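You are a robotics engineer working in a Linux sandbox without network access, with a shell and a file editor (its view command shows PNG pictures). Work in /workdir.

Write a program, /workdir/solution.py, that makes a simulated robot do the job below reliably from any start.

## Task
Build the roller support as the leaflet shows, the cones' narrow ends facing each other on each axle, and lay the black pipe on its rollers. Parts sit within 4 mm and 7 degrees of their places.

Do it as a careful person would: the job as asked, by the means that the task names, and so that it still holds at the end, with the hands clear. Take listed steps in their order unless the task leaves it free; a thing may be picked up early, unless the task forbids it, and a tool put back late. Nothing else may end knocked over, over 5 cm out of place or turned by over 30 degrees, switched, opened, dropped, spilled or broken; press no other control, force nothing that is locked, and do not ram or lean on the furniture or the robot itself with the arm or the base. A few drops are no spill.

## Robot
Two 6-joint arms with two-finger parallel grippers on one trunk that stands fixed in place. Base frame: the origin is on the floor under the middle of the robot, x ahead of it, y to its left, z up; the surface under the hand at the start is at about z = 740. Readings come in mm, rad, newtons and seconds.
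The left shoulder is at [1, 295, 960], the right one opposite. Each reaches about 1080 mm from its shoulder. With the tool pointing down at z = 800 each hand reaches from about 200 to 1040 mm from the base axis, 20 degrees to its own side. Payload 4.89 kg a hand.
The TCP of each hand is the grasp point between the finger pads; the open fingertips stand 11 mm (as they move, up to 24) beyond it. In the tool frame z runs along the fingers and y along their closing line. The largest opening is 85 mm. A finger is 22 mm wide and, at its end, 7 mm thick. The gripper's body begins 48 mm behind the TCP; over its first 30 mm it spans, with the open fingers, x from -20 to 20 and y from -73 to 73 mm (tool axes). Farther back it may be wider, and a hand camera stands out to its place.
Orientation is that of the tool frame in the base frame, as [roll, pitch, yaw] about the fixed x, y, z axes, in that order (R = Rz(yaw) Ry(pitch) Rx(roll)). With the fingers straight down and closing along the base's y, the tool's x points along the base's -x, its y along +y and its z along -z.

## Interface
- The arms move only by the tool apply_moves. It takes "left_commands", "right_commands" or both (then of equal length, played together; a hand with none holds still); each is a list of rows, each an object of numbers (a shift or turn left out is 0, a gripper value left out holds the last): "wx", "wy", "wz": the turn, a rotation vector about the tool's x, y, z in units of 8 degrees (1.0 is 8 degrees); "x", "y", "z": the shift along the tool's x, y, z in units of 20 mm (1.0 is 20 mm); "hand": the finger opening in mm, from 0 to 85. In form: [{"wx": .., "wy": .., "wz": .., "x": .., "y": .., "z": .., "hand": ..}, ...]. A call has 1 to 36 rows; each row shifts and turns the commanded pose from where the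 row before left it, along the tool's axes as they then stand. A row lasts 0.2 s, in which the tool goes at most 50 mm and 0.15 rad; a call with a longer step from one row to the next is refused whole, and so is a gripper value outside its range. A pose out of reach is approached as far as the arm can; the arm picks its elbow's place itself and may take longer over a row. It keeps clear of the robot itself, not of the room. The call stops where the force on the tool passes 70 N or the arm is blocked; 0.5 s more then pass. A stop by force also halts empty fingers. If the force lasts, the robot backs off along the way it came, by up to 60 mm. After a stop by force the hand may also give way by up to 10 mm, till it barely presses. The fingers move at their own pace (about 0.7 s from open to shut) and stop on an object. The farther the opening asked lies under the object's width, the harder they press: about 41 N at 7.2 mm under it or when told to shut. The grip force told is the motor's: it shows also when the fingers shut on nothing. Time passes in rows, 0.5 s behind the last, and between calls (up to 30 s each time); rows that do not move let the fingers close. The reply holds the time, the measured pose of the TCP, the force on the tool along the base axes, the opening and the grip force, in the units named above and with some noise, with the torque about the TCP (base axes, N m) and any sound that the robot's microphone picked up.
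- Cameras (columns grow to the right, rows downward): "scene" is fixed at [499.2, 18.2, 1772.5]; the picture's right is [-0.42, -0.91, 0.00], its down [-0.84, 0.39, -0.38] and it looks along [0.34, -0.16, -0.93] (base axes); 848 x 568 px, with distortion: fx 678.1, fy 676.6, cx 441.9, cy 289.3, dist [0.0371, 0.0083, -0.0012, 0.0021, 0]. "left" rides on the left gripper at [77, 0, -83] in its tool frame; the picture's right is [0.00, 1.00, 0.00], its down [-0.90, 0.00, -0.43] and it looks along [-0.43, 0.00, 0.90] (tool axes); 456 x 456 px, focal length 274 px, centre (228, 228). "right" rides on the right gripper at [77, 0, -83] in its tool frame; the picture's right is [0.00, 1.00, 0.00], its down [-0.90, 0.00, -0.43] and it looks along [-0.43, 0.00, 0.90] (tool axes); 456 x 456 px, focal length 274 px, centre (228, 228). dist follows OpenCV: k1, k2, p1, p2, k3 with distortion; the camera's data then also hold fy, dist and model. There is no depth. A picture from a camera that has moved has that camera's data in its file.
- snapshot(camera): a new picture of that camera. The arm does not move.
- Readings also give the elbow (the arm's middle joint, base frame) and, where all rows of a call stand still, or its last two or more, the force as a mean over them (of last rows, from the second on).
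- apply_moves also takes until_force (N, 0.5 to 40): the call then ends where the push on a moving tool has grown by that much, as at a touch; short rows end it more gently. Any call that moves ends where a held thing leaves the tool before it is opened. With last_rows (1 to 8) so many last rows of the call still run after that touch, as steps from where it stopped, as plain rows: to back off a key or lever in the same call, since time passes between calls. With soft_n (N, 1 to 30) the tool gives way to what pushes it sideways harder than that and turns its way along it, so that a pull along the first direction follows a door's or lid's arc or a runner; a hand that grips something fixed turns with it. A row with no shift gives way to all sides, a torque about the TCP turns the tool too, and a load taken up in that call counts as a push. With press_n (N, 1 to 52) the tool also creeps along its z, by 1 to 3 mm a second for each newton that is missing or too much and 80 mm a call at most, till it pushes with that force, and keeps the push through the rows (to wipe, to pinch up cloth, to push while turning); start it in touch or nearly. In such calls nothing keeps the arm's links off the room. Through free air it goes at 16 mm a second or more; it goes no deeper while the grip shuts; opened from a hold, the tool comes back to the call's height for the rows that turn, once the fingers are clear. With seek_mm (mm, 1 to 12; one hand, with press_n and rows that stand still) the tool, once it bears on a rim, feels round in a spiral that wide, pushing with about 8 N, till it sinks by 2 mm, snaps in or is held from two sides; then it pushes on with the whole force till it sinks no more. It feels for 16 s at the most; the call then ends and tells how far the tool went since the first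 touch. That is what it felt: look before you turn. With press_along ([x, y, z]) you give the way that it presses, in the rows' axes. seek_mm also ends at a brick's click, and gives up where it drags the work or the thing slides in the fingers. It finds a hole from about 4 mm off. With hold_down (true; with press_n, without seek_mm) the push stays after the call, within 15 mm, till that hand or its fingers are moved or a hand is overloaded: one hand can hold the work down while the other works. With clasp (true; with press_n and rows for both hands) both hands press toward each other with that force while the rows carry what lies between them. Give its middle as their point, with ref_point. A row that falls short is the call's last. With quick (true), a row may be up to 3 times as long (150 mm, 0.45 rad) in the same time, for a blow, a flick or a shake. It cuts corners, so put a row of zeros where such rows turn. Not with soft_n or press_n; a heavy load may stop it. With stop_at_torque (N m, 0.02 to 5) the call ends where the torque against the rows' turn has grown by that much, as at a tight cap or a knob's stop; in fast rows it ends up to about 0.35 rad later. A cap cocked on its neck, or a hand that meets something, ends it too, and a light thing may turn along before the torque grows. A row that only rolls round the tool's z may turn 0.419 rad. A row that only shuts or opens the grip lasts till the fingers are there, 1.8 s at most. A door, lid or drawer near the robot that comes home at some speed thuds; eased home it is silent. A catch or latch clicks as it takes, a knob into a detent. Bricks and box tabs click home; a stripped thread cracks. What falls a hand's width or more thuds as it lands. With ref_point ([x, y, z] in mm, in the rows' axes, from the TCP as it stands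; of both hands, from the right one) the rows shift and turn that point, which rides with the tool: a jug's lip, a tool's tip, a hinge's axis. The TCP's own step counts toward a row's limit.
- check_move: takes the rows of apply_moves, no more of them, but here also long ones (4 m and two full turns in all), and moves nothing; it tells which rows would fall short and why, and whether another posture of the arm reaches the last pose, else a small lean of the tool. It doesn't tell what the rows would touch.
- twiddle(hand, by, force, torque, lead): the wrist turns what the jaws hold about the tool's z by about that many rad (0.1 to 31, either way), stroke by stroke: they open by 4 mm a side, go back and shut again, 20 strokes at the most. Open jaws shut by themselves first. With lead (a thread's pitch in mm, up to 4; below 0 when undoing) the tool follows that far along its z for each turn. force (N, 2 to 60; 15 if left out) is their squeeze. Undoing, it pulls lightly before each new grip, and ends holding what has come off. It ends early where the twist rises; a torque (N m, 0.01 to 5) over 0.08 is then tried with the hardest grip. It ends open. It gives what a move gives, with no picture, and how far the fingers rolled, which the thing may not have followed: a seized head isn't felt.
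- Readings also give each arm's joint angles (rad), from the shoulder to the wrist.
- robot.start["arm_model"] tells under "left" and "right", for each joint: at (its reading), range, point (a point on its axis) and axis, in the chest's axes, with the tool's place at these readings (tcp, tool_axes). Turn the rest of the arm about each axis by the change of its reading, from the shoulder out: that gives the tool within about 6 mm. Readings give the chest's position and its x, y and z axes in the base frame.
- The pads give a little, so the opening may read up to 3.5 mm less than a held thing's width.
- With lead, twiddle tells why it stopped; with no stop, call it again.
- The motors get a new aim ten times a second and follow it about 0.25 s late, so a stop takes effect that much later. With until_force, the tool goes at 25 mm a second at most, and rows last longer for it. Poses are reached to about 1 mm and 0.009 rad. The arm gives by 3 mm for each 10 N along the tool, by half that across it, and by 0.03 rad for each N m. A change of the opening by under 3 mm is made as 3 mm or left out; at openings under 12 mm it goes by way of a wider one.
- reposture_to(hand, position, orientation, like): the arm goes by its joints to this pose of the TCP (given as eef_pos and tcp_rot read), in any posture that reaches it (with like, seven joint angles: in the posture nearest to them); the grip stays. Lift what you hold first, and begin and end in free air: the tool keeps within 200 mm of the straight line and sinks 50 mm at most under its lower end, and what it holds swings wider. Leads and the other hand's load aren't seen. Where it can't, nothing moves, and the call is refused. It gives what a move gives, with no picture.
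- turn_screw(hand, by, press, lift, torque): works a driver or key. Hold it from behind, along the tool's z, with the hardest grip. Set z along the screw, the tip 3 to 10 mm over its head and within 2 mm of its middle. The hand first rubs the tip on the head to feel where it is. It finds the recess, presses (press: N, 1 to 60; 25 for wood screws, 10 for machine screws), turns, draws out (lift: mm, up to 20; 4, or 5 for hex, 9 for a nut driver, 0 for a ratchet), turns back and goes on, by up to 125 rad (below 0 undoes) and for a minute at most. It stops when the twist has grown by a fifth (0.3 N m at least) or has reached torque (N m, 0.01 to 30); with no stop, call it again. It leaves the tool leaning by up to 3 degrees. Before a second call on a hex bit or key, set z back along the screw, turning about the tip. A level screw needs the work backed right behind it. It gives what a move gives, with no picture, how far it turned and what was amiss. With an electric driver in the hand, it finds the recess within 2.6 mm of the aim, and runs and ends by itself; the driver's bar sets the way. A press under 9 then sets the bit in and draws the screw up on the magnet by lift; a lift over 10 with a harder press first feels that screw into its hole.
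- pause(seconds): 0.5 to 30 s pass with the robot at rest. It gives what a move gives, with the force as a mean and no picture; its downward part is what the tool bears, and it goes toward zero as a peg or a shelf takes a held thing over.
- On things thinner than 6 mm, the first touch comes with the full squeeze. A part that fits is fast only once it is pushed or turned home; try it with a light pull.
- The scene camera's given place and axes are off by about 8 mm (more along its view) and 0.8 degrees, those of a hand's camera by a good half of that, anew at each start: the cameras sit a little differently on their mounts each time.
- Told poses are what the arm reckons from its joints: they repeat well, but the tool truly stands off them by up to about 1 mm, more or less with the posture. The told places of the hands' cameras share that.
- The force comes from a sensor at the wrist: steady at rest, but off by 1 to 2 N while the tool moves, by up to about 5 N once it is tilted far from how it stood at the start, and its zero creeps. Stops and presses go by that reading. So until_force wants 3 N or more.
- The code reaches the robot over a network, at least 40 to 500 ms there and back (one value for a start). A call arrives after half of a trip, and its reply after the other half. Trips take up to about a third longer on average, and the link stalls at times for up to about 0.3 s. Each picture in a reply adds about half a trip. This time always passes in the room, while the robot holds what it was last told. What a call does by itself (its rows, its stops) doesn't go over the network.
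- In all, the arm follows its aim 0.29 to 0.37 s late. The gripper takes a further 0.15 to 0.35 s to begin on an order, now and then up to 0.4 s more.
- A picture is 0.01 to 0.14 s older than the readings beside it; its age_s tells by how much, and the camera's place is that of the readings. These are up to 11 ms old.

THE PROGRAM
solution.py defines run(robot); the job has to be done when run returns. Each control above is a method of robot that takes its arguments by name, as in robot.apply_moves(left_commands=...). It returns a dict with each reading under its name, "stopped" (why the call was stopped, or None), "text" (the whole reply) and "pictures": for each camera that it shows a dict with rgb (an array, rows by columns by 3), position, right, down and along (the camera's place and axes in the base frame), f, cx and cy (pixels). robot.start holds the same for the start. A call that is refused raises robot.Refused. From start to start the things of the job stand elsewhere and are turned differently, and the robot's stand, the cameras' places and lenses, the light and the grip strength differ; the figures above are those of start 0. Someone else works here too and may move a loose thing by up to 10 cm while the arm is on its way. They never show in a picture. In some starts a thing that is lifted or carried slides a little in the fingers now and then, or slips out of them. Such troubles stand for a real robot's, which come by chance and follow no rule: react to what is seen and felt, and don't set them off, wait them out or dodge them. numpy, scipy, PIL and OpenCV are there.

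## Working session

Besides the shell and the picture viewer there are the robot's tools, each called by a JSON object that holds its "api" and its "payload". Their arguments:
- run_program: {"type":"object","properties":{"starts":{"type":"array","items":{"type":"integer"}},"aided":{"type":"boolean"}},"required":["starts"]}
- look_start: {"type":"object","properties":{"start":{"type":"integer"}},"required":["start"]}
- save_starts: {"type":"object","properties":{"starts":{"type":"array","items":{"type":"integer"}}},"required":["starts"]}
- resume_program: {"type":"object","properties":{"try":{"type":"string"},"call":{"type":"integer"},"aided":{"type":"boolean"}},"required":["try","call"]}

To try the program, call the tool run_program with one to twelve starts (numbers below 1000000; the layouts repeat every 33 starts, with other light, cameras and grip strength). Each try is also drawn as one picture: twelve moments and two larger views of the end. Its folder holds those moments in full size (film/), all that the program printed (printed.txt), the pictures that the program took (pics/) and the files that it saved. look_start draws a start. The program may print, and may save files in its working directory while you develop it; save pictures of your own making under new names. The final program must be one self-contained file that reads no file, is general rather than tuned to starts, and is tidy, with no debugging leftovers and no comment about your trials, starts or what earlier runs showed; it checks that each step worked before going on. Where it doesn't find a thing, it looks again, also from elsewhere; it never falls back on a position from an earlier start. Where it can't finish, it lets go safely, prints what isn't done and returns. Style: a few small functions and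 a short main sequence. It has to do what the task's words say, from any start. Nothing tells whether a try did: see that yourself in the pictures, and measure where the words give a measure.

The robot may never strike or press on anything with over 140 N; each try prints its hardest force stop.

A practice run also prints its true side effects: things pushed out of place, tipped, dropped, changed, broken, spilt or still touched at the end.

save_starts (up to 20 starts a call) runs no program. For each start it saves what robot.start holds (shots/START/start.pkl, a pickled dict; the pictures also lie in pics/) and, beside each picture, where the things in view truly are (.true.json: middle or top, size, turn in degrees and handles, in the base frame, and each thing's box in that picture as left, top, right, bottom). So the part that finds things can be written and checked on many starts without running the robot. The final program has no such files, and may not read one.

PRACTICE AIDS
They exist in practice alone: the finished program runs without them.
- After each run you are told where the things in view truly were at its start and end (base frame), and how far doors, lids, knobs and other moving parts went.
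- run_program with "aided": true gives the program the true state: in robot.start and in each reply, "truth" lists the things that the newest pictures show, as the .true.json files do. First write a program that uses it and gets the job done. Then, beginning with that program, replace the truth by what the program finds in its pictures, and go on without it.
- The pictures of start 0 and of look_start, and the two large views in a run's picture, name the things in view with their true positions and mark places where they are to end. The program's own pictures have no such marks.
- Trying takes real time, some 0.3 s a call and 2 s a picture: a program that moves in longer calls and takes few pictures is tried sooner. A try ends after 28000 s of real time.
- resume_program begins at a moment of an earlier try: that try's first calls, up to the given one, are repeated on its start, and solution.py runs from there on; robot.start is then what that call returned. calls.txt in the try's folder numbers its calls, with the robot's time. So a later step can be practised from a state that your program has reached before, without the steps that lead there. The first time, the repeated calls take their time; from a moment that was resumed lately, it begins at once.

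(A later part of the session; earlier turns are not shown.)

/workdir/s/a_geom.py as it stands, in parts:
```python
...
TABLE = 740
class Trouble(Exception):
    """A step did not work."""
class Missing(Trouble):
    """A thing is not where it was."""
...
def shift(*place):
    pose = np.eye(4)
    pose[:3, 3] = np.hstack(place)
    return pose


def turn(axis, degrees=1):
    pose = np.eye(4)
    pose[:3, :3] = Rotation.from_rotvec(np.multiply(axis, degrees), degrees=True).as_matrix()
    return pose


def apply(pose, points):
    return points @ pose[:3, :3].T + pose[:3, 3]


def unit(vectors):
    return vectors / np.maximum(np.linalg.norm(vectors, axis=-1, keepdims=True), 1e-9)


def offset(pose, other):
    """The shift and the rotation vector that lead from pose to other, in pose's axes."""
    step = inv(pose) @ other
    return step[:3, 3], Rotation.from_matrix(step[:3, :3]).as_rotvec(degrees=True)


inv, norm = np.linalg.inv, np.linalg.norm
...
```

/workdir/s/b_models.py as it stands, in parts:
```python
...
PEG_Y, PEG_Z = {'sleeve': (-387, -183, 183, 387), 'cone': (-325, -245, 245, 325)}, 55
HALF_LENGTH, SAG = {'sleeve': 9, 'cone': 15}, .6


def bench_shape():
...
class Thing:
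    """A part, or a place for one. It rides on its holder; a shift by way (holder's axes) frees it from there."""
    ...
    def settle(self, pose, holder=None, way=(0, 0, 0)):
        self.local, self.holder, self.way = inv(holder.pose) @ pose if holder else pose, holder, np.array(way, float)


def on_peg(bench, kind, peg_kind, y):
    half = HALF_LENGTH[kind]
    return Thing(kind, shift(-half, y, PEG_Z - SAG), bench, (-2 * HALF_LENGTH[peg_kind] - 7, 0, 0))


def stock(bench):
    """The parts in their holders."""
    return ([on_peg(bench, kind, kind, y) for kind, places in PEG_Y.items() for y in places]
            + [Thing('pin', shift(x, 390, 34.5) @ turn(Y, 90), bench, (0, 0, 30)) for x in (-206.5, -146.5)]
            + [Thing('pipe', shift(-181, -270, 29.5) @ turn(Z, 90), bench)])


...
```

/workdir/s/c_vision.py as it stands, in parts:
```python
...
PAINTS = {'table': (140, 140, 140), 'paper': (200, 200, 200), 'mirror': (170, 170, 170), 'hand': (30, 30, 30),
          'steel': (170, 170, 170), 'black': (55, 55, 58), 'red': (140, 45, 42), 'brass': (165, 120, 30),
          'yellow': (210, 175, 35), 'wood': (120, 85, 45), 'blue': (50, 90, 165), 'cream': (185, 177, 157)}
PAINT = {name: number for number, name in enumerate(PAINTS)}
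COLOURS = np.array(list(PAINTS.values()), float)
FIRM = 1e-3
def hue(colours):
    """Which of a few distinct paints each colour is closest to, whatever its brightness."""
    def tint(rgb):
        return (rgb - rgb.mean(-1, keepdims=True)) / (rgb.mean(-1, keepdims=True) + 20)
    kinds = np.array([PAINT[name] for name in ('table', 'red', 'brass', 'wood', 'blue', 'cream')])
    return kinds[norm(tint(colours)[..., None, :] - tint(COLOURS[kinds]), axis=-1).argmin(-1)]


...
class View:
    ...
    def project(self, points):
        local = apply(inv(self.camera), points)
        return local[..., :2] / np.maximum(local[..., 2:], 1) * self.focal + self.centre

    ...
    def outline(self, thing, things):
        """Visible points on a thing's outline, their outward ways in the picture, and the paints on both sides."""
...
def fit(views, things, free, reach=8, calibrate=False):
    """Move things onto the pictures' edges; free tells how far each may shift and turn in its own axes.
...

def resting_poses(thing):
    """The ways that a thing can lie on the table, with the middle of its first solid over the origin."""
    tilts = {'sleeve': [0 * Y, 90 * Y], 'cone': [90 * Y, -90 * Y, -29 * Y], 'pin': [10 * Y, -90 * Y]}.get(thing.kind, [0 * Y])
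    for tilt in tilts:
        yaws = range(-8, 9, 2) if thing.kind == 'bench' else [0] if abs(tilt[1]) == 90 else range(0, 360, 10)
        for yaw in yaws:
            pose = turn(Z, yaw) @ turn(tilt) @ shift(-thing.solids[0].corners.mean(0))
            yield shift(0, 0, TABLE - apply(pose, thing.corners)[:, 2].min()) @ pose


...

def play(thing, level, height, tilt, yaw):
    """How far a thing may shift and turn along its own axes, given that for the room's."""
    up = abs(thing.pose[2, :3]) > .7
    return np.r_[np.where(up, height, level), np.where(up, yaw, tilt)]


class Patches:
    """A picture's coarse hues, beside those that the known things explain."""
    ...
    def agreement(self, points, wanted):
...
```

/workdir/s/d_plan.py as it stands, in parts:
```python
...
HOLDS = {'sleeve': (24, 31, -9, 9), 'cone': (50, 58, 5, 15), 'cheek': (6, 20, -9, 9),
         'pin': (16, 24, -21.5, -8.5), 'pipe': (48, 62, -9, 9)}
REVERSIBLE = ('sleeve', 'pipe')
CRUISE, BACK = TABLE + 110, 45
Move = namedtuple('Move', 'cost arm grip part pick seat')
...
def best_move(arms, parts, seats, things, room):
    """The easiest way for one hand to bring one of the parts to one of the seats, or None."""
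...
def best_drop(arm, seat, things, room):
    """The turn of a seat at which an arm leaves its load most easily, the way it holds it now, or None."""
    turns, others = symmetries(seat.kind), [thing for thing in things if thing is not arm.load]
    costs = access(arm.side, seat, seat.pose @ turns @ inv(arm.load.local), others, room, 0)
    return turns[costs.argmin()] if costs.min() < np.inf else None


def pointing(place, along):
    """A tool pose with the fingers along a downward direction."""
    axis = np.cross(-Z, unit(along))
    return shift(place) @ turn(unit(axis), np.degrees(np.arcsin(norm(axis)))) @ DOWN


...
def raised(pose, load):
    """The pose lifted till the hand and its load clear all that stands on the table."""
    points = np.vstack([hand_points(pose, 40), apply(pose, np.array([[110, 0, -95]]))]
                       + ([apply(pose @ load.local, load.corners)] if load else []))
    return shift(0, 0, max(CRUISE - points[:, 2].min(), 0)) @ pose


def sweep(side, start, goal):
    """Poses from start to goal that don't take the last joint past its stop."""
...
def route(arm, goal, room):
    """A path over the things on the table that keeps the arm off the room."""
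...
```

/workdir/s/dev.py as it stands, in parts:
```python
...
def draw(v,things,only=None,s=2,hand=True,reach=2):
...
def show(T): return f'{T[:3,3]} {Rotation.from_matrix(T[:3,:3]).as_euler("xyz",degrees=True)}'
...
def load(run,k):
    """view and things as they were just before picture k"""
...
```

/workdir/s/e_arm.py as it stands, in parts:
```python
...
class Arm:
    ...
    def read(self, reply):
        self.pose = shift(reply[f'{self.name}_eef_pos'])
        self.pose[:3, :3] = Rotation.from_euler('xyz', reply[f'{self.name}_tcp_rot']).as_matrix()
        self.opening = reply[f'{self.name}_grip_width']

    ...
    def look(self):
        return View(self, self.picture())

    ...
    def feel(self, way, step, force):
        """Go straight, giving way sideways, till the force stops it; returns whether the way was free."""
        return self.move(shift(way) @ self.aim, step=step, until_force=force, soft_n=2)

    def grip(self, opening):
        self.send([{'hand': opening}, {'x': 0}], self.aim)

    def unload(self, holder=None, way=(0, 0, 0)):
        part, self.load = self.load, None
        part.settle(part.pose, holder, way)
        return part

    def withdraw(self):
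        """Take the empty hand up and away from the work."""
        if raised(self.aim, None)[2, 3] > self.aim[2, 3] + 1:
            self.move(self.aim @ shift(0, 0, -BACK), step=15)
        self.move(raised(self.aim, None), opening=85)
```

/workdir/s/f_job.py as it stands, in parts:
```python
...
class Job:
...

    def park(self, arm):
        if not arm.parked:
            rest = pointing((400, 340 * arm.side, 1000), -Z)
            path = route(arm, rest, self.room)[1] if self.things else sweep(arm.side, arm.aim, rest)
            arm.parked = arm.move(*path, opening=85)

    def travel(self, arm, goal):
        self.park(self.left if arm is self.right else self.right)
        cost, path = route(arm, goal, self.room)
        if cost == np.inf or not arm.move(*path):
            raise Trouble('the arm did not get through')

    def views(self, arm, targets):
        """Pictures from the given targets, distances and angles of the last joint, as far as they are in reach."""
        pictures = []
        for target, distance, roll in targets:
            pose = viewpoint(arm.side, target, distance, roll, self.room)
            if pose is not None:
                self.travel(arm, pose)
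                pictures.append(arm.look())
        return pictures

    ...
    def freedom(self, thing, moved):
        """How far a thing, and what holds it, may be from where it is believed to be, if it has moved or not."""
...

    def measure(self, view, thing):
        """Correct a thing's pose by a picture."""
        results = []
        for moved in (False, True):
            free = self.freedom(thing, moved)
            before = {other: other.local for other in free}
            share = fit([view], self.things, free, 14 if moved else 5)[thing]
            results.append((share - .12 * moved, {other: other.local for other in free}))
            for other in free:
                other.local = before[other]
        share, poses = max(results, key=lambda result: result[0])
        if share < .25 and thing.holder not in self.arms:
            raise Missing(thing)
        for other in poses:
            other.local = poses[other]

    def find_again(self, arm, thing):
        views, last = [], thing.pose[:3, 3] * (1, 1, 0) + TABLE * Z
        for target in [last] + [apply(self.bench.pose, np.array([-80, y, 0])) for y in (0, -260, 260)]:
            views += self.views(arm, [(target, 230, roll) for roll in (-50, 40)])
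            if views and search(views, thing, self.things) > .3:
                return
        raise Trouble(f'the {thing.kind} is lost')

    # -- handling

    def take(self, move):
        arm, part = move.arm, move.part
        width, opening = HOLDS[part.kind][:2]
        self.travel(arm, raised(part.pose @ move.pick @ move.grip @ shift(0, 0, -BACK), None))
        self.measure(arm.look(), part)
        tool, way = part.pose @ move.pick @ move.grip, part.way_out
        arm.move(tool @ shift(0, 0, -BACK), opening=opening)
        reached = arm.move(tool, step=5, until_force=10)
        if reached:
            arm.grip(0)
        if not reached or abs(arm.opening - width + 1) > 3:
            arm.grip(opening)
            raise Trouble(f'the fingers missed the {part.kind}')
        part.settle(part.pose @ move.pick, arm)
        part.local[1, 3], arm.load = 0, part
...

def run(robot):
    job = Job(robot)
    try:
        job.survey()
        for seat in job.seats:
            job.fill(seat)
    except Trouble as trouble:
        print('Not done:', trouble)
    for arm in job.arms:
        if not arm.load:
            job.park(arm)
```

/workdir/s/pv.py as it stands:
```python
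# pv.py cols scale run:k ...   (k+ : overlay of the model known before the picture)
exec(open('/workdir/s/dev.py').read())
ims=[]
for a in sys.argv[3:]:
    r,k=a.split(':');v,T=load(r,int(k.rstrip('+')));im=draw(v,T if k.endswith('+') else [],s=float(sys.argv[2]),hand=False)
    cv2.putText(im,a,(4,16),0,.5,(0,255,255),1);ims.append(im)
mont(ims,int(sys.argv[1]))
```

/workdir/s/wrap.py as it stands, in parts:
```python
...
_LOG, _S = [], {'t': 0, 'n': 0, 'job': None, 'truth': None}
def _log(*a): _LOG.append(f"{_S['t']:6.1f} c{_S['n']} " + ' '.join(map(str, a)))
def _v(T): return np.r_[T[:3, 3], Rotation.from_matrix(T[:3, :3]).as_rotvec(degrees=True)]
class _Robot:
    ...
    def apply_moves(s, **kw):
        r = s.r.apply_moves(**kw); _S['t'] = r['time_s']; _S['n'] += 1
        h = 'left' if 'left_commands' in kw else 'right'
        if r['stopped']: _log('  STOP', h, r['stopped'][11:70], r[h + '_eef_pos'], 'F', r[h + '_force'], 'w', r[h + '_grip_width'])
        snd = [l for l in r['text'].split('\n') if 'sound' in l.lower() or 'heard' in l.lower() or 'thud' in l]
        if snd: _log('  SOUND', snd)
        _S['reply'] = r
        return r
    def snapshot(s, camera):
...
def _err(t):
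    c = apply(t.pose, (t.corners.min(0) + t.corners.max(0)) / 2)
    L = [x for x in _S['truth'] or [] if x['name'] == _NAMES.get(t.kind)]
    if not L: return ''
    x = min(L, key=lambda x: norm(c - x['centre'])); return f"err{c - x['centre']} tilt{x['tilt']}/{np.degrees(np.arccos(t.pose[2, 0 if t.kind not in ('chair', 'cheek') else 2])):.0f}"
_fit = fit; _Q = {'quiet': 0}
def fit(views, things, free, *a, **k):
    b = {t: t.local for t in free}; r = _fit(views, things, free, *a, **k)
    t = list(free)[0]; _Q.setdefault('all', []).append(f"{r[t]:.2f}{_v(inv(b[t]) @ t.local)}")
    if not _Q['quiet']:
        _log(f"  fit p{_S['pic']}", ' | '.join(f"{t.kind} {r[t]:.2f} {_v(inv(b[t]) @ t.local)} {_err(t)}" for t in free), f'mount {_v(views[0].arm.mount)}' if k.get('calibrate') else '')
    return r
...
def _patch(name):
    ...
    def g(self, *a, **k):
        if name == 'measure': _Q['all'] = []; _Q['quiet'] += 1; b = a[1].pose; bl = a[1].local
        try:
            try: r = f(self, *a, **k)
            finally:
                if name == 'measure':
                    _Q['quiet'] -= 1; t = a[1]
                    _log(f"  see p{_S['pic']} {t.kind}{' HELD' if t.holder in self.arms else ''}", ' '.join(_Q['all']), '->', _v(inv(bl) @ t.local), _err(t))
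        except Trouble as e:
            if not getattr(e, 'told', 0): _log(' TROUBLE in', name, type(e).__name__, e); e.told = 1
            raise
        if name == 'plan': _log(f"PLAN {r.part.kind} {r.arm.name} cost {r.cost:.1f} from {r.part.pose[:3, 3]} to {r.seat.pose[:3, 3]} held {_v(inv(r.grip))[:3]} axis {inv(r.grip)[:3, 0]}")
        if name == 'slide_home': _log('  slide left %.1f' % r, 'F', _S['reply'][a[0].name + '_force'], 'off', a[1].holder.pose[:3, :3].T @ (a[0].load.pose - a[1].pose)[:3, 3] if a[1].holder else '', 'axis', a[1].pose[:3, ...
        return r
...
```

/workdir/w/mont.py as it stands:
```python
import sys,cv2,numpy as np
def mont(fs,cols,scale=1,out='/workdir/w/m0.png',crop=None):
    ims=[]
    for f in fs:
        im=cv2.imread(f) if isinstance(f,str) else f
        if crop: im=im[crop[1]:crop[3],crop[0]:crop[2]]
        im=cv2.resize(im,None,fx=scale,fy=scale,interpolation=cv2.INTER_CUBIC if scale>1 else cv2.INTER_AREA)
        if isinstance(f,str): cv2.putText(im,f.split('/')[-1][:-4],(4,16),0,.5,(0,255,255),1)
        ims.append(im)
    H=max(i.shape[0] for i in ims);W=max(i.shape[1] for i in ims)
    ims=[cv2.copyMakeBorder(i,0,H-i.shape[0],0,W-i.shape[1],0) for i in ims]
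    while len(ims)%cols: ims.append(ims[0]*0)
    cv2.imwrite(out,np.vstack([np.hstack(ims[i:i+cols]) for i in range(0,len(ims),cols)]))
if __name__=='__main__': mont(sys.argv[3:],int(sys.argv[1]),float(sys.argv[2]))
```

```bash
cd /workdir; sed -i 's|def rundir(run): .*|def rundir(run): return glob.glob("/workdir/runs/%03d_start%s"%(int(str(run).split(".")[0]),(str(run)+".*").split(".")[1]))[0]|' s/dev.py; grep -E "PLAN|slide|HELD" runs/017_start1/log.txt | cut -c1-170; python3 - <<'EOF'
exec(open('/workdir/s/dev.py').read())
ims=[]
for r,k in (('17.0',45),('17.0',46),('17.0',47),('17.0',56),('17.0',58),('17.0',42)):
    v,T=load(r,k);im=draw(v,T,s=4,hand=False)
    c=(v.project(apply(v.arm.pose,np.array([0,0,30. if k not in(45,58) else 80])))*4).astype(int);ims.append(im[max(c[1]-250,0):c[1]+250,c[0]-250:c[0]+250])
mont(ims,3)
EOF
```

```text
  57.5 c20 PLAN sleeve right cost 1.7 from [890.5 -323.5 794.4] to [698.6 -48.8 795.0] held [-6.0 0 12.7] axis [-1.0 0 0]
  84.0 c29   see p10 sleeve HELD 0.51[0 0 -0.1 0 0 0] 0.56[1.6 0 -1.8 0 0 0] -> [0 0 -0.1 0 0 0] err[0.3 0.5 -0.3] tilt90/90
  88.3 c31   see p11 sleeve HELD 0.54[0 0 0 0 0 0] 0.58[1.1 0 -1.2 0 1.9 0] -> [0 0 0 0 0 0] err[0.2 -0.1 0.2] tilt90/90
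  98.8 c34   slide left 2.4 F [0.5, 1.0, 0.6] off [-2.4 -0.6 -0.2] axis [1.0 0 0]
 104.0 c38 PLAN sleeve left cost 2.2 from [885.2 42.7 794.4] to [797.1 -36.9 795.0] held [-5.9 0 13.5] axis [-1.0 0 0.1]
 128.9 c47   see p14 sleeve HELD 0.43[0.1 0 0.1 0 0 0] 0.67[0.1 0 0.9 0 -4.6 0] -> [0.1 0 0.9 0 -4.6 0] err[-0.5 -0.3 -0.3] tilt89/85
 133.5 c49   see p15 sleeve HELD 0.56[-0.1 0 -0.1 0 0 0] 0.57[-0.7 0 0.2 0 -2.8 0] -> [-0.1 0 -0.1 0 0 0] err[-0.7 -0.5 -0.3] tilt85/90
 144.3 c52   slide left 2.3 F [-0.2, 0.9, 0.0] off [-2.3 -1.2 0.3] axis [1.0 0 0]
 149.3 c56 PLAN cone right cost 0.1 from [883.7 -386.1 794.4] to [696.1 -25.8 795.0] held [10.0 0 5.4] axis [-1.0 0 0]
 173.3 c65   see p18 cone HELD 0.71[0 0 -0.1 0 0 0] 0.86[0.8 0 -1.7 0 0.9 0] -> [0.8 0 -1.7 0 0.9 0] err[-0.5 -0.3 -0.9] tilt90/91
 178.1 c67   see p19 cone HELD 0.88[0.1 0 0.1 0 0 0] 0.88[-0.2 0 0.5 0 -0.6 0] -> [0.1 0 0.1 0 0 0] err[-0.4 0 -1.1] tilt91/90
 188.1 c70   slide left 0.8 F [-1.3, 5.0, -2.5] off [-0.8 0.9 -0.6] axis [1.0 0 0]
 193.7 c74 PLAN cone right cost 0.2 from [880.8 -464.9 794.4] to [793.6 -13.0 795.0] held [10.0 0 5.4] axis [-1.0 0 0]
 200.4 c76 PLAN cone right cost 0.2 from [880.8 -464.9 794.4] to [793.6 -13.0 795.0] held [10.0 0 5.4] axis [-1.0 0 0]
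 216.9 c84   see p22 cone HELD 0.78[-0.1 0 -0.2 0 0 0] 0.86[0.8 0 -1.2 0 0.4 0] -> [-0.1 0 -0.2 0 0 0] err[-0.6 1.0 -0.3] tilt90/90
 221.7 c86   see p23 cone HELD 0.81[0 0 -0.2 0 0 0] 0.84[0.6 0 -1.0 0 -0.2 0] -> [0 0 -0.2 0 0 0] err[-0.1 1.3 0.4] tilt90/90
 231.4 c89   slide left 1.6 F [1.0, 2.9, 0.5] off [-1.6 0.4 -0.7] axis [1.0 0 0]
 235.8 c93 PLAN cone left cost 0.2 from [876.3 105.2 794.4] to [690.7 5.8 795.0] held [9.9 0 9.0] axis [-1.0 0 0.1]
 260.6 c102   see p26 cone HELD 0.15[0 0 0 0 0 0] 0.62[-0.6 0 -1.4 0 -2.2 0] -> [-0.6 0 -1.4 0 -2.2 0] err[0.1 -1.4 -1.8] tilt90/88
 265.3 c104   see p27 cone HELD 0.69[0.1 0 0.2 0 0 0] 0.70[-0.4 0 0.9 0 2.0 0] -> [0.1 0 0.2 0 0 0] err[0.4 -2.0 -1.0] tilt88/90
 273.9 c107   slide left -0.1 F [-0.3, 7.0, -1.8] off [0.1 -0.2 -0.7] axis [1.0 0 0]
 279.6 c111 PLAN cone left cost 0.6 from [880.0 183.7 794.4] to [790.7 15.9 795.0] held [9.9 0 9.0] axis [-1.0 0 0.1]
 299.2 c119   see p30 cone HELD 0.07[0 0 0 0 0 0] 0.57[-1.3 0 -1.1 0 -0.4 0] -> [-1.3 0 -1.1 0 -0.4 0] err[-0.1 -1.6 -1.6] tilt90/90
 304.0 c121   see p31 cone HELD 0.73[0.1 0 0.1 0 0 0] 0.73[-0.3 0 0.6 0 -0.2 0] -> [0.1 0 0.1 0 0 0] err[-0.6 -2.2 -1.6] tilt90/90
 312.8 c124   slide left -0.0 F [-1.3, 6.6, 1.5] off [0 -0.4 -0.6] axis [1.0 0 0]
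 318.5 c128 PLAN sleeve right cost 2.1 from [892.7 -528.0 794.4] to [688.8 27.7 795.0] held [-6.0 0 12.7] axis [-1.0 0 0]
 343.0 c137   see p34 sleeve HELD 0.50[0.1 0 0.1 0 0 0] 0.60[1.8 0 -1.3 0 -1.2 0] -> [0.1 0 0.1 0 0 0] err[-0.6 0.5 0.1] tilt90/90
 347.5 c139   see p35 sleeve HELD 0.58[0.2 0 0.2 0 0 0] 0.60[1.2 0 -0.7 0 0.5 0] -> [0.2 0 0.2 0 0 0] err[-0.8 0.7 0.1] tilt90/90
 355.0 c142   slide left 1.3 F [0.5, 1.0, 0.0] off [-1.3 0.7 -0.2] axis [1.0 0 0]
 360.2 c146 PLAN sleeve left cost 4.0 from [886.6 246.8 794.4] to [787.6 41.1 795.0] held [-5.9 0 13.5] axis [-1.0 0 0.1]
 384.6 c155   see p38 sleeve HELD 0.66[0.1 0 0.1 0 0 0] 0.61[-0.1 0 0.2 0 -2.9 0] -> [0.1 0 0.1 0 0 0] err[-0.2 -0.4 -0.6] tilt90/90
```

View /workdir/w/m0.png

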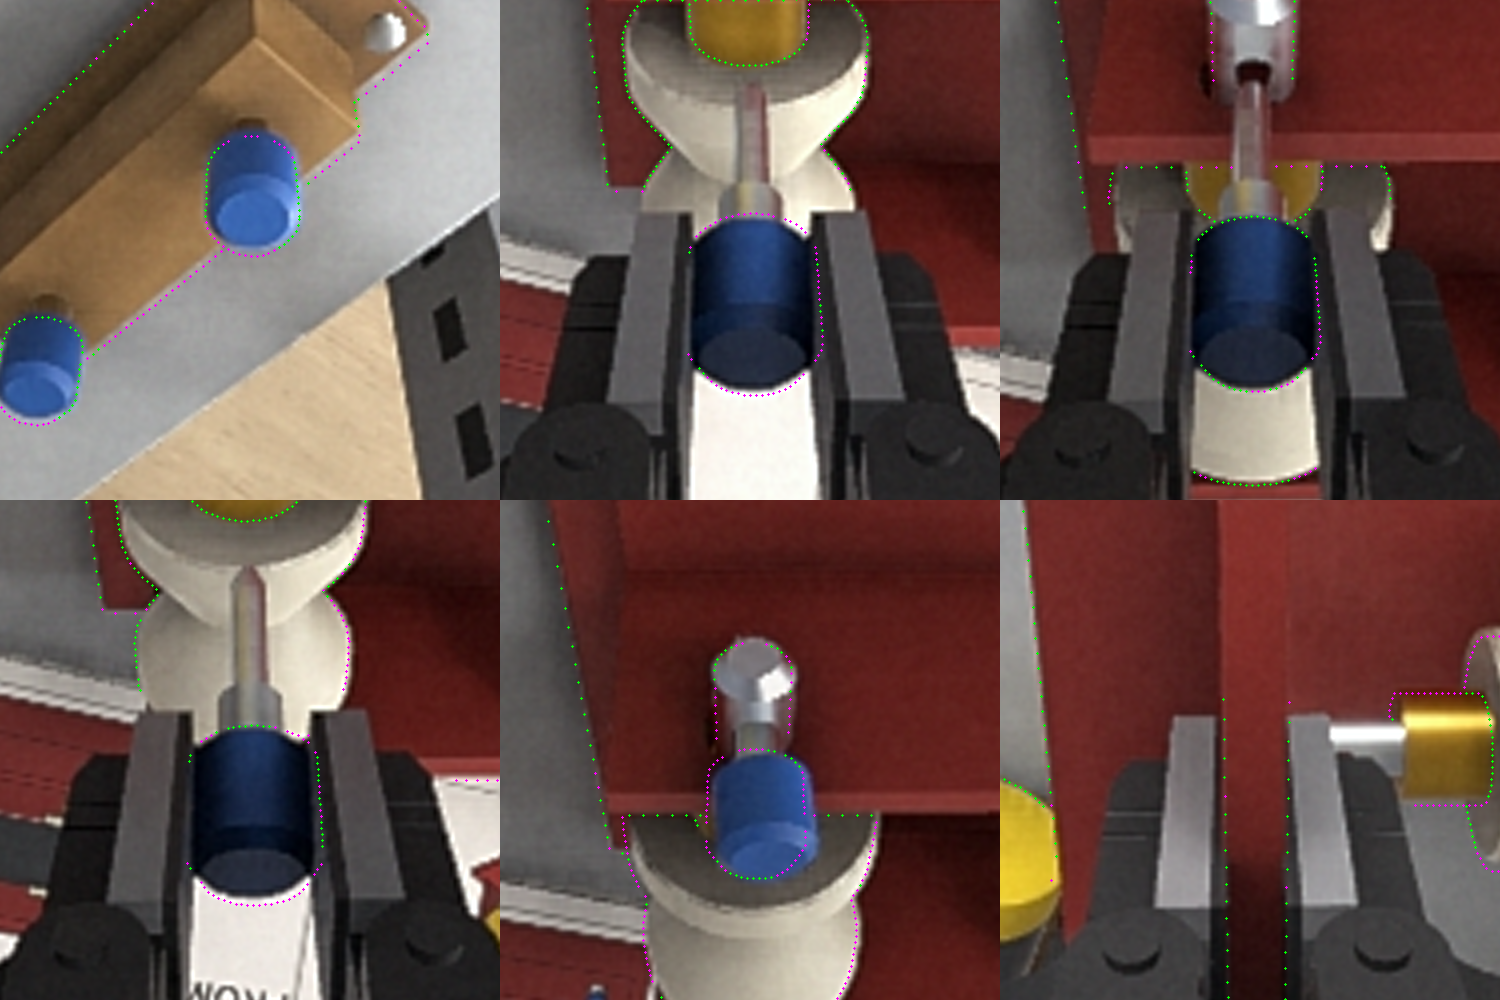

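```bash
cd /workdir/s; python3 - <<'EOF'
def sub(f,a,b,n=1):
    s=open(f).read(); assert s.count(a)>=1,(f,a); open(f,'w').write(s.replace(a,b) if n==0 else s.replace(a,b,n))
s=open('c_vision.py').read()
a=s.index('def resting_poses');b=s.index('def play(')
s=s[:a]+'''def resting_poses(kind, step):
    """The ways that a thing can lie on the table, with the middle of its first solid over the origin."""
    thing = Thing(kind, None)
    tilts = {'sleeve': [0 * Y, 90 * Y], 'cone': [90 * Y, -90 * Y, -29 * Y], 'pin': [10 * Y, -90 * Y]}.get(kind, [0 * Y])
    for tilt in tilts:
        yaws = range(-8, 9, 2) if kind == 'bench' else range(0, 180 if kind in REVERSIBLE else 360, step)
        for yaw in [0] if abs(tilt[1]) == 90 else yaws:
            pose = turn(Z, yaw) @ turn(tilt) @ shift(-thing.solids[0].corners.mean(0))
            yield shift(0, 0, TABLE - apply(pose, thing.corners)[:, 2].min()) @ pose


def guesses(views, thing, things):
    """Resting poses at which the pictures show a thing's paint and nothing else explains that, the best first."""
    others = [other for other in things if thing not in (other, other.holder)]
    solids = [(np.eye(4), solid) for solid in thing.solids[:4] if np.ptp(PAINTS[solid.paint]) > 20]
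    solids += [(part.local, part.solids[0]) for part in things if part.holder is thing and part.kind != 'room']
    count, dice = 80 // len(solids), np.random.default_rng(0)
    points = np.vstack([dice.dirichlet(np.full(len(solid.corners), 2 / len(solid.corners)), count)
                        @ apply(local, solid.corners) for local, solid in solids])
    wanted = np.repeat(hue(COLOURS[[PAINT[solid.paint] for _, solid in solids]]), count)
    patches, found = [Patches(view, others) for view in views], []
    for pose in resting_poses(thing.kind, 10):
        level = apply(pose, thing.solids[0].corners.mean(0))[2]
        places = np.unique(np.round(np.vstack([seen.places(wanted[0], level) for seen in patches]) / 5), axis=0) * 5
        for chair in (other for other in others if other.kind == 'chair'):
            base, local = chair.solids[0], apply(inv(chair.pose), places)
            places[((local > base.low) & (local < base.high))[:, :2].all(1), 2] = base.high[2]
        if len(places):
            score = sum(seen.agreement(places[:, None] + apply(pose, points), wanted) for seen in patches)
            found.append((score.max(), shift(places[score.argmax()]) @ pose))
    return sorted((guess for guess in found if guess[0] > .25), key=lambda guess: -guess[0])


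def search(views, thing, things, height=FIRM):
    """Put a thing where the pictures show it best; returns the confirmed share of its outline."""
    results, tried = [(0, thing.local, thing.holder)], []

    def attempt(pose, reach):
        thing.settle(pose)
        results.append((fit(views, things, {thing: play(thing, 15, height, FIRM, 10)}, reach)[thing], thing.local, None))

    for _, pose in guesses(views, thing, things):
        if len(tried) < 6 and all(norm(way) > 30 or norm(twist) > 25 for way, twist in (offset(pose, old) for old in tried)):
            tried.append(pose)
            attempt(pose, 12)
    if tried and thing.kind != 'bench':
        best = max(results, key=lambda result: result[0])[1]
        middle = apply(best, thing.solids[0].corners.mean(0))
        for slide in (-25, 0, 25) if thing.kind == 'chair' else (0,):
            attempt(shift(middle) @ turn(Z, 180) @ shift(-middle) @ best @ shift(slide, 0, 0), 12)
    share, thing.local, thing.holder = max(results, key=lambda result: result[0])
    return share


'''+s[b:]
open('c_vision.py','w').write(s)
sub('d_plan.py',"REVERSIBLE = ('sleeve', 'pipe')\n","")
sub('b_models.py',"HALF_LENGTH, SAG = {'sleeve': 9, 'cone': 15}, .6\n","HALF_LENGTH, SAG = {'sleeve': 9, 'cone': 15}, .6\nREVERSIBLE = ('sleeve', 'pipe')\n")

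s=open('f_job.py').read()
a=s.index('    def park');b=s.index('    def views')
s=s[:a]+'''    def park(self, arm):
        if not arm.parked:
            rest = pointing((400, 340 * arm.side, 1000), -Z)
            path = route(arm, rest, self.room)[1] if self.things else sweep(arm.side, arm.aim, rest)
            arm.parked = arm.move(*path)

    def travel(self, arm, goal):
        self.park(self.left if arm is self.right else self.right)
        cost, path = route(arm, goal, self.room)
        if cost == np.inf or not arm.move(*path, step=12 if arm.load else 45):
            raise Trouble('the arm did not get through')

'''+s[b:]
a=s.index('    def measure');b=s.index('def run(')
s=s[:a]+'''    def measure(self, view, thing):
        """Correct a thing's pose by a picture; returns whether it has moved."""
        results, held = [], thing.holder in self.arms
        for moved in (False, True):
            free = self.freedom(thing, moved)
            before = {other: other.local for other in free}
            share = fit([view], self.things, free, 14 if moved else 5)[thing]
            results.append((share - moved * (.6 if held else .12), moved, {other: other.local for other in free}))
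            for other in free:
                other.local = before[other]
        share, moved, poses = max(results)
        if share < .25 and not held:
            raise Missing(thing)
        for other in poses:
            other.local = poses[other]
        return moved

    def inspect(self, arm, thing):
        """Look at a loose thing from close by; returns whether it is there."""
        middle = apply(thing.pose, thing.corners.mean(0))
        views = self.views(arm, [(middle, 170 if thing is self.chair else 120, roll) for roll in (-100, -10, 80)])
        return len(views) > 1 and search(views, thing, self.things) > .4

    def find_again(self, arm, thing):
        """Look for a thing where it was, then all over the table."""
        spots = [(-100, 0), (-100, -280), (90, -350), (-100, 280), (90, 330)]
        spots = [apply(self.bench.pose, np.array([x, y, 0])) for x, y in spots]
        last = thing.pose[:3, 3] * (1, 1, 0) + TABLE * Z
        for spot in 2 * ([last] + sorted(spots, key=lambda spot: norm(spot - last))):
            eye = arm if arm.load or spot is last else self.left if spot[1] > 50 else self.right
            views = self.views(eye, [(spot, 230, roll) for roll in (-60, 50)])
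            if views and search(views, thing, self.things) > .25 and self.inspect(eye, thing):
                return
        raise Trouble(f'the {thing.kind} is lost')

    # -- handling

    def take(self, move):
        arm, part = move.arm, move.part
        width, opening = HOLDS[part.kind][:2]
        self.travel(arm, raised(part.pose @ move.pick @ move.grip @ shift(0, 0, -BACK), None))
        self.measure(arm.look(), part)
        tool, way = part.pose @ move.pick @ move.grip, part.way_out
        arm.move(tool @ shift(0, 0, -BACK), opening=opening)
        reached = arm.move(tool, step=5, until_force=10)
        if reached:
            arm.grip(0)
        if not reached or abs(arm.opening - width + 1) > 3:
            arm.grip(opening)
            raise Missing(part) if not part.holder else Trouble(f'the fingers missed the {part.kind}')
        part.settle(part.pose @ move.pick, arm)
        part.local[1, 3], arm.load = 0, part
        if way.any() and not arm.move(shift(way) @ arm.aim, step=8):
            raise Trouble(f'the {part.kind} did not come free')

    def slide_home(self, arm, seat):
        """Feel the load in along a seat's way, slowly where it enters and where it ends; returns whether it is home."""
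        out = unit(seat.way_out)

        def left():
            return (arm.load.pose - seat.pose)[:3, 3] @ out

        for mark, step, force in ((max(norm(seat.way) - 15, 4), 1.5, 15), (4, 4.5, 15), (-6, 1, 6)):
            if left() > mark + 1 and not arm.feel(out * (mark - left()), step, force):
                break
        if abs(left()) < 3.5:
            return True
        arm.move(shift(out * (norm(seat.way) - left())) @ arm.aim, step=8)
        return False

    def put(self, arm, seat):
        """Bring the load to a seat and leave it there; returns whether that worked."""
        part = arm.load
        for attempt in range(4):
            drop = best_drop(arm, seat, self.things, self.room)
            if drop is None:
                return False

            def entry():
                return shift(seat.way_out) @ seat.pose @ drop @ inv(part.local)

            self.travel(arm, raised(entry(), part))
            view = arm.look()
            self.measure(view, part)
            try:
                self.measure(view, seat.holder)
            except Missing:
                self.find_again(arm, self.chair)
                continue
            if arm.move(raised(entry(), part), entry(), step=5, until_force=8):
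                if self.measure(arm.look(), part):
                    arm.move(entry(), step=5, until_force=8)
                if self.slide_home(arm, seat):
                    self.let_go(arm, seat)
                    return True
            if seat.holder is self.chair and attempt:
                self.find_again(arm, self.chair)
        return False

    def let_go(self, arm, seat):
        part = arm.unload(seat.holder, seat.way)
        arm.grip(HOLDS[part.kind][1])
        arm.withdraw()
        self.measure(arm.look(), part)

    def stopovers(self, kind):
        """Free places to leave a part for a new grip, those that both hands reach best first."""
        spots = [spot for spot in stock(self.bench) if spot.kind == kind and kind not in HALF_LENGTH]
        if kind in HALF_LENGTH:
            spots = [on_peg(self.bench, kind, peg, y) for peg, places in PEG_Y.items() for y in places]
        spots = [spot for spot in spots if all(norm((spot.pose - part.pose)[:3, 3]) > 30 for part in self.parts)]
        return sorted(spots, key=lambda spot: abs(spot.pose[1, 3]))

    def plan(self, seat):
        """The next move towards filling a seat; a part that lies about goes first."""
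        parts = [part for part in self.parts if part.kind == seat.kind and part not in self.fitted.values()]
        parts = [part for part in parts if part.holder is not self.bench] or parts
        direct = best_move(self.arms, parts, [seat], self.things, self.room)
        best, cost = direct, direct.cost if direct else np.inf
        for spot in self.stopovers(seat.kind)[:4] if cost > 7 else []:
            first = best_move(self.arms, parts, [spot], self.things, self.room)
            second = first and best_move(self.arms, [spot], [seat], self.things, self.room)
            if second and max(first.cost, second.cost) + 1 < cost:
                best, cost = first, max(first.cost, second.cost) + 1
        if not best:
            raise Trouble(f'no hand can bring a {seat.kind}')
        return best

    def fill(self, seat):
        for _ in range(8):
            move = self.plan(seat)
            try:
                self.take(move)
                if not any(self.put(move.arm, spot) for spot in [move.seat] + self.stopovers(seat.kind)):
                    raise Trouble(f'the {seat.kind} could not be put down')
                if norm((move.part.pose - seat.pose)[:3, 3]) < 3.5:
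                    self.fitted[seat] = move.part
                    return
            except Trouble as trouble:
                if move.arm.load:
                    raise
                move.arm.withdraw()
                if isinstance(trouble, Missing):
                    self.find_again(move.arm, trouble.thing)
        raise Trouble(f'a {seat.kind} could not be fitted')


'''+s[b:]
open('f_job.py','w').write(s)
sub('wrap.py',"_log('  slide left %.1f' % r,","_log('  slide', r,")
sub('wrap.py','''f"{r[t]:.2f}{_v(inv(b[t]) @ t.local)}")''','''f"{r[t]:.2f}{_v(inv(b[t]) @ t.local)}" + (_err(t) if t.holder in _S['job'].arms else ''))''')
sub('wrap.py',"""'->', _v(inv(bl) @ t.local), _err(t))""","""'->', '' if t.holder in self.arms else _err(t))""")
sub('wrap.py',"""    return f"err""","""    return f"err""") if 0 else None
sub('wrap.py',"""        _S['reply'] = r
""","""        _S['reply'] = r
""")
EOF
./mk.sh; cat > t8.py <<'EOF'
exec(open('/workdir/s/dev.py').read())
for run in ('15','17.1','17.2','17.3'):
    v,T=load(run,3);V=[]
    for k in range(3):
        w,_=load(run,k);w.arm=v.arm;w.rgb=(w.d['pic']['rgb']/v.arm.white).astype(np.float32);V.append(w)
    t0=time.time()
    print(search(V,T[-2],T[:-1]),show(T[-2].pose),search(V,T[-1],T),show(T[-1].pose),time.time()-t0)
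for run,ks in (('17.1',(39,40)),('17.1',(41,42)),('17.0',(53,54))):
    V=[load(run,k)[0] for k in ks];T=load(run,ks[0])[1];t=[t for t in T if t.holder is None and t.kind in('sleeve','pin')][0]
    print([round(g[0],2) for g in guesses(V,t,T)][:5],search(V,t,T),show(t.pose),[(x['centre'],x['yaw'],x['tilt']) for x in V[0].d['truth'] if t.kind in x['name'] and x['centre'][2]<770])
EOF
python3 t8.py
```

```text
1026 ../solution.py
0.8178082191780822 [ 864.17 -154.69  740.  ] [ 0.   -0.   21.61] 0.9659863945578231 [743.43 108.8  785.  ] [ -0.    -0.   -53.64] 3.3805882930755615
0.9120370370370371 [748.44 -47.85 740.  ] [  0.     0.   -83.51] 0.9570815450643777 [705.58 189.09 785.  ] [  0.     0.   174.05] 3.689124345779419
0.9552238805970149 [ 781.57 -211.84  740.  ] [  0.     0.   -98.59] 0.9726027397260274 [791.35  71.01 785.  ] [  0.     0.   134.97] 4.429575204849243
0.8322237017310253 [ 862.87 -162.03  740.  ] [ -0.     0.   -11.87] 0.8798586572438163 [703.42  40.6  785.  ] [ -0.     0.   -31.38] 3.3978590965270996
[] 0 [783.4   87.74 800.77] [ 14.96  -0.02 -83.16] [([789.0, 80.0, 759.0], -161.0, 0)]
[] 0 [783.4   87.74 800.77] [ 14.96  -0.02 -83.16] [([789.0, 80.0, 759.0], -161.0, 0)]Traceback (most recent call last):
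  File "/workdir/s/t8.py", line 9, in <module>
    V=[load(run,k)[0] for k in ks];T=load(run,ks[0])[1];t=[t for t in T if t.holder is None and t.kind in('sleeve','pin')][0]
                                                          ~~~~~~~~~~~~~~~~~~~~~~~~~~~~~~~~~~~~~~~~~~~~~~~~~~~~~~~~~~~~~~~~^^^
IndexError: list index out of range
```

```bash
cd /workdir; python3 s/pv.py 4 1 17.1:39 17.1:40 17.1:41 17.1:42 17.2:14 17.2:15 17.2:16 17.2:17 17.0:53 17.0:54 17.2:12 17.2:13
```

```text
(no output)
```

View /workdir/w/m0.png

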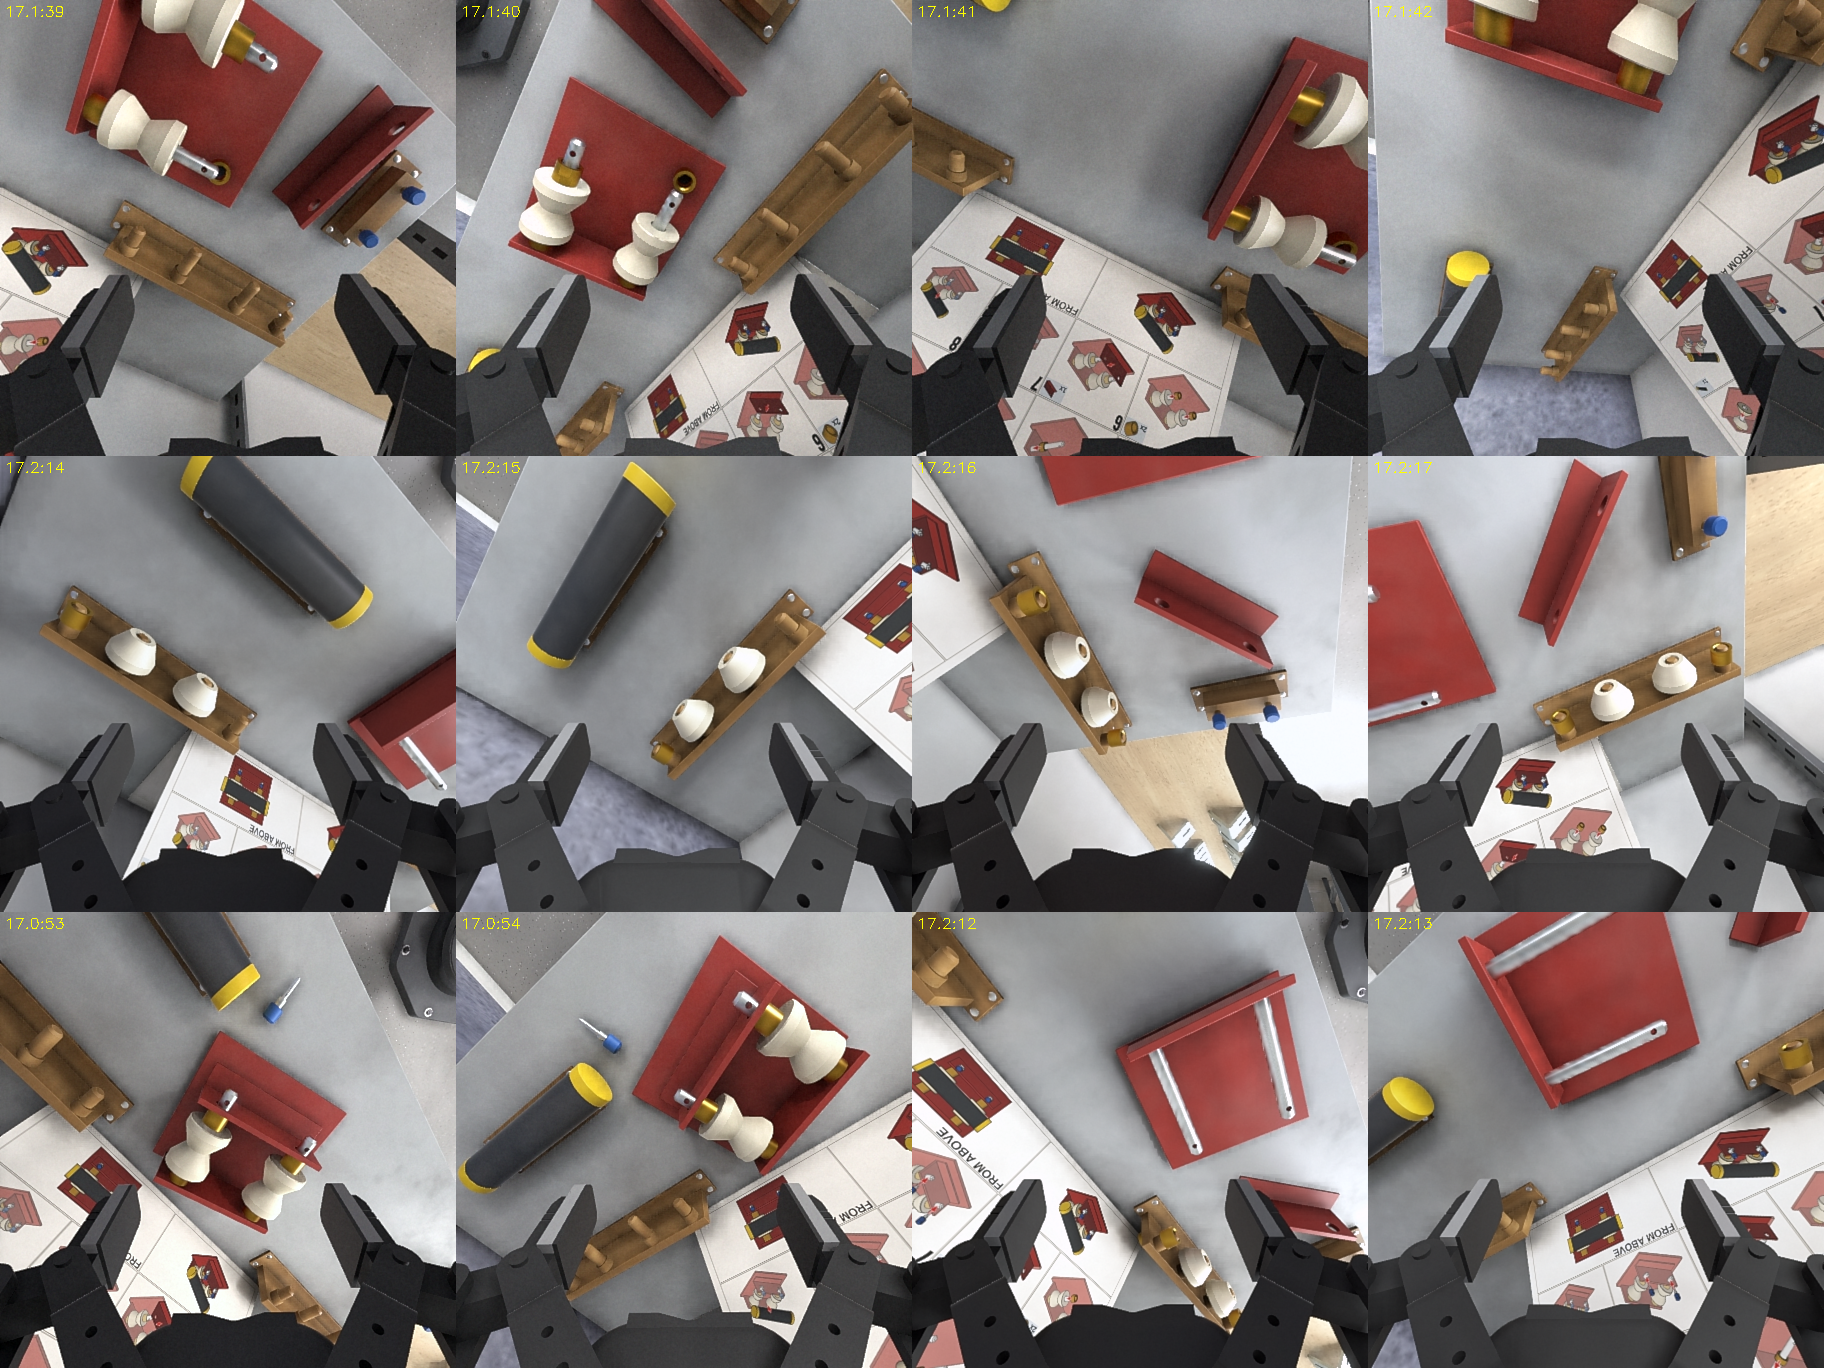

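```bash
cd /workdir; cat > s/hv.py <<'EOF'
exec(open('/workdir/s/dev.py').read())
ims=[]
for a in sys.argv[1:]:
    r,k=a.split(':');v,T=load(r,int(k));h=hue(cv2.blur(v.rgb,(3,3)))
    pal=COLOURS.copy();pal[PAINT['brass']]=(255,220,0);pal[PAINT['cream']]=(0,255,0);pal[PAINT['hand']]=0
    ims+=[np.clip(v.rgb[...,::-1],0,255).astype(np.uint8),pal[h][...,::-1].astype(np.uint8)]
mont(ims,4)
EOF
python3 s/hv.py 17.1:39 17.1:40 17.2:16 17.0:53 16:30 17.3:7
```

```text
(no output)
```

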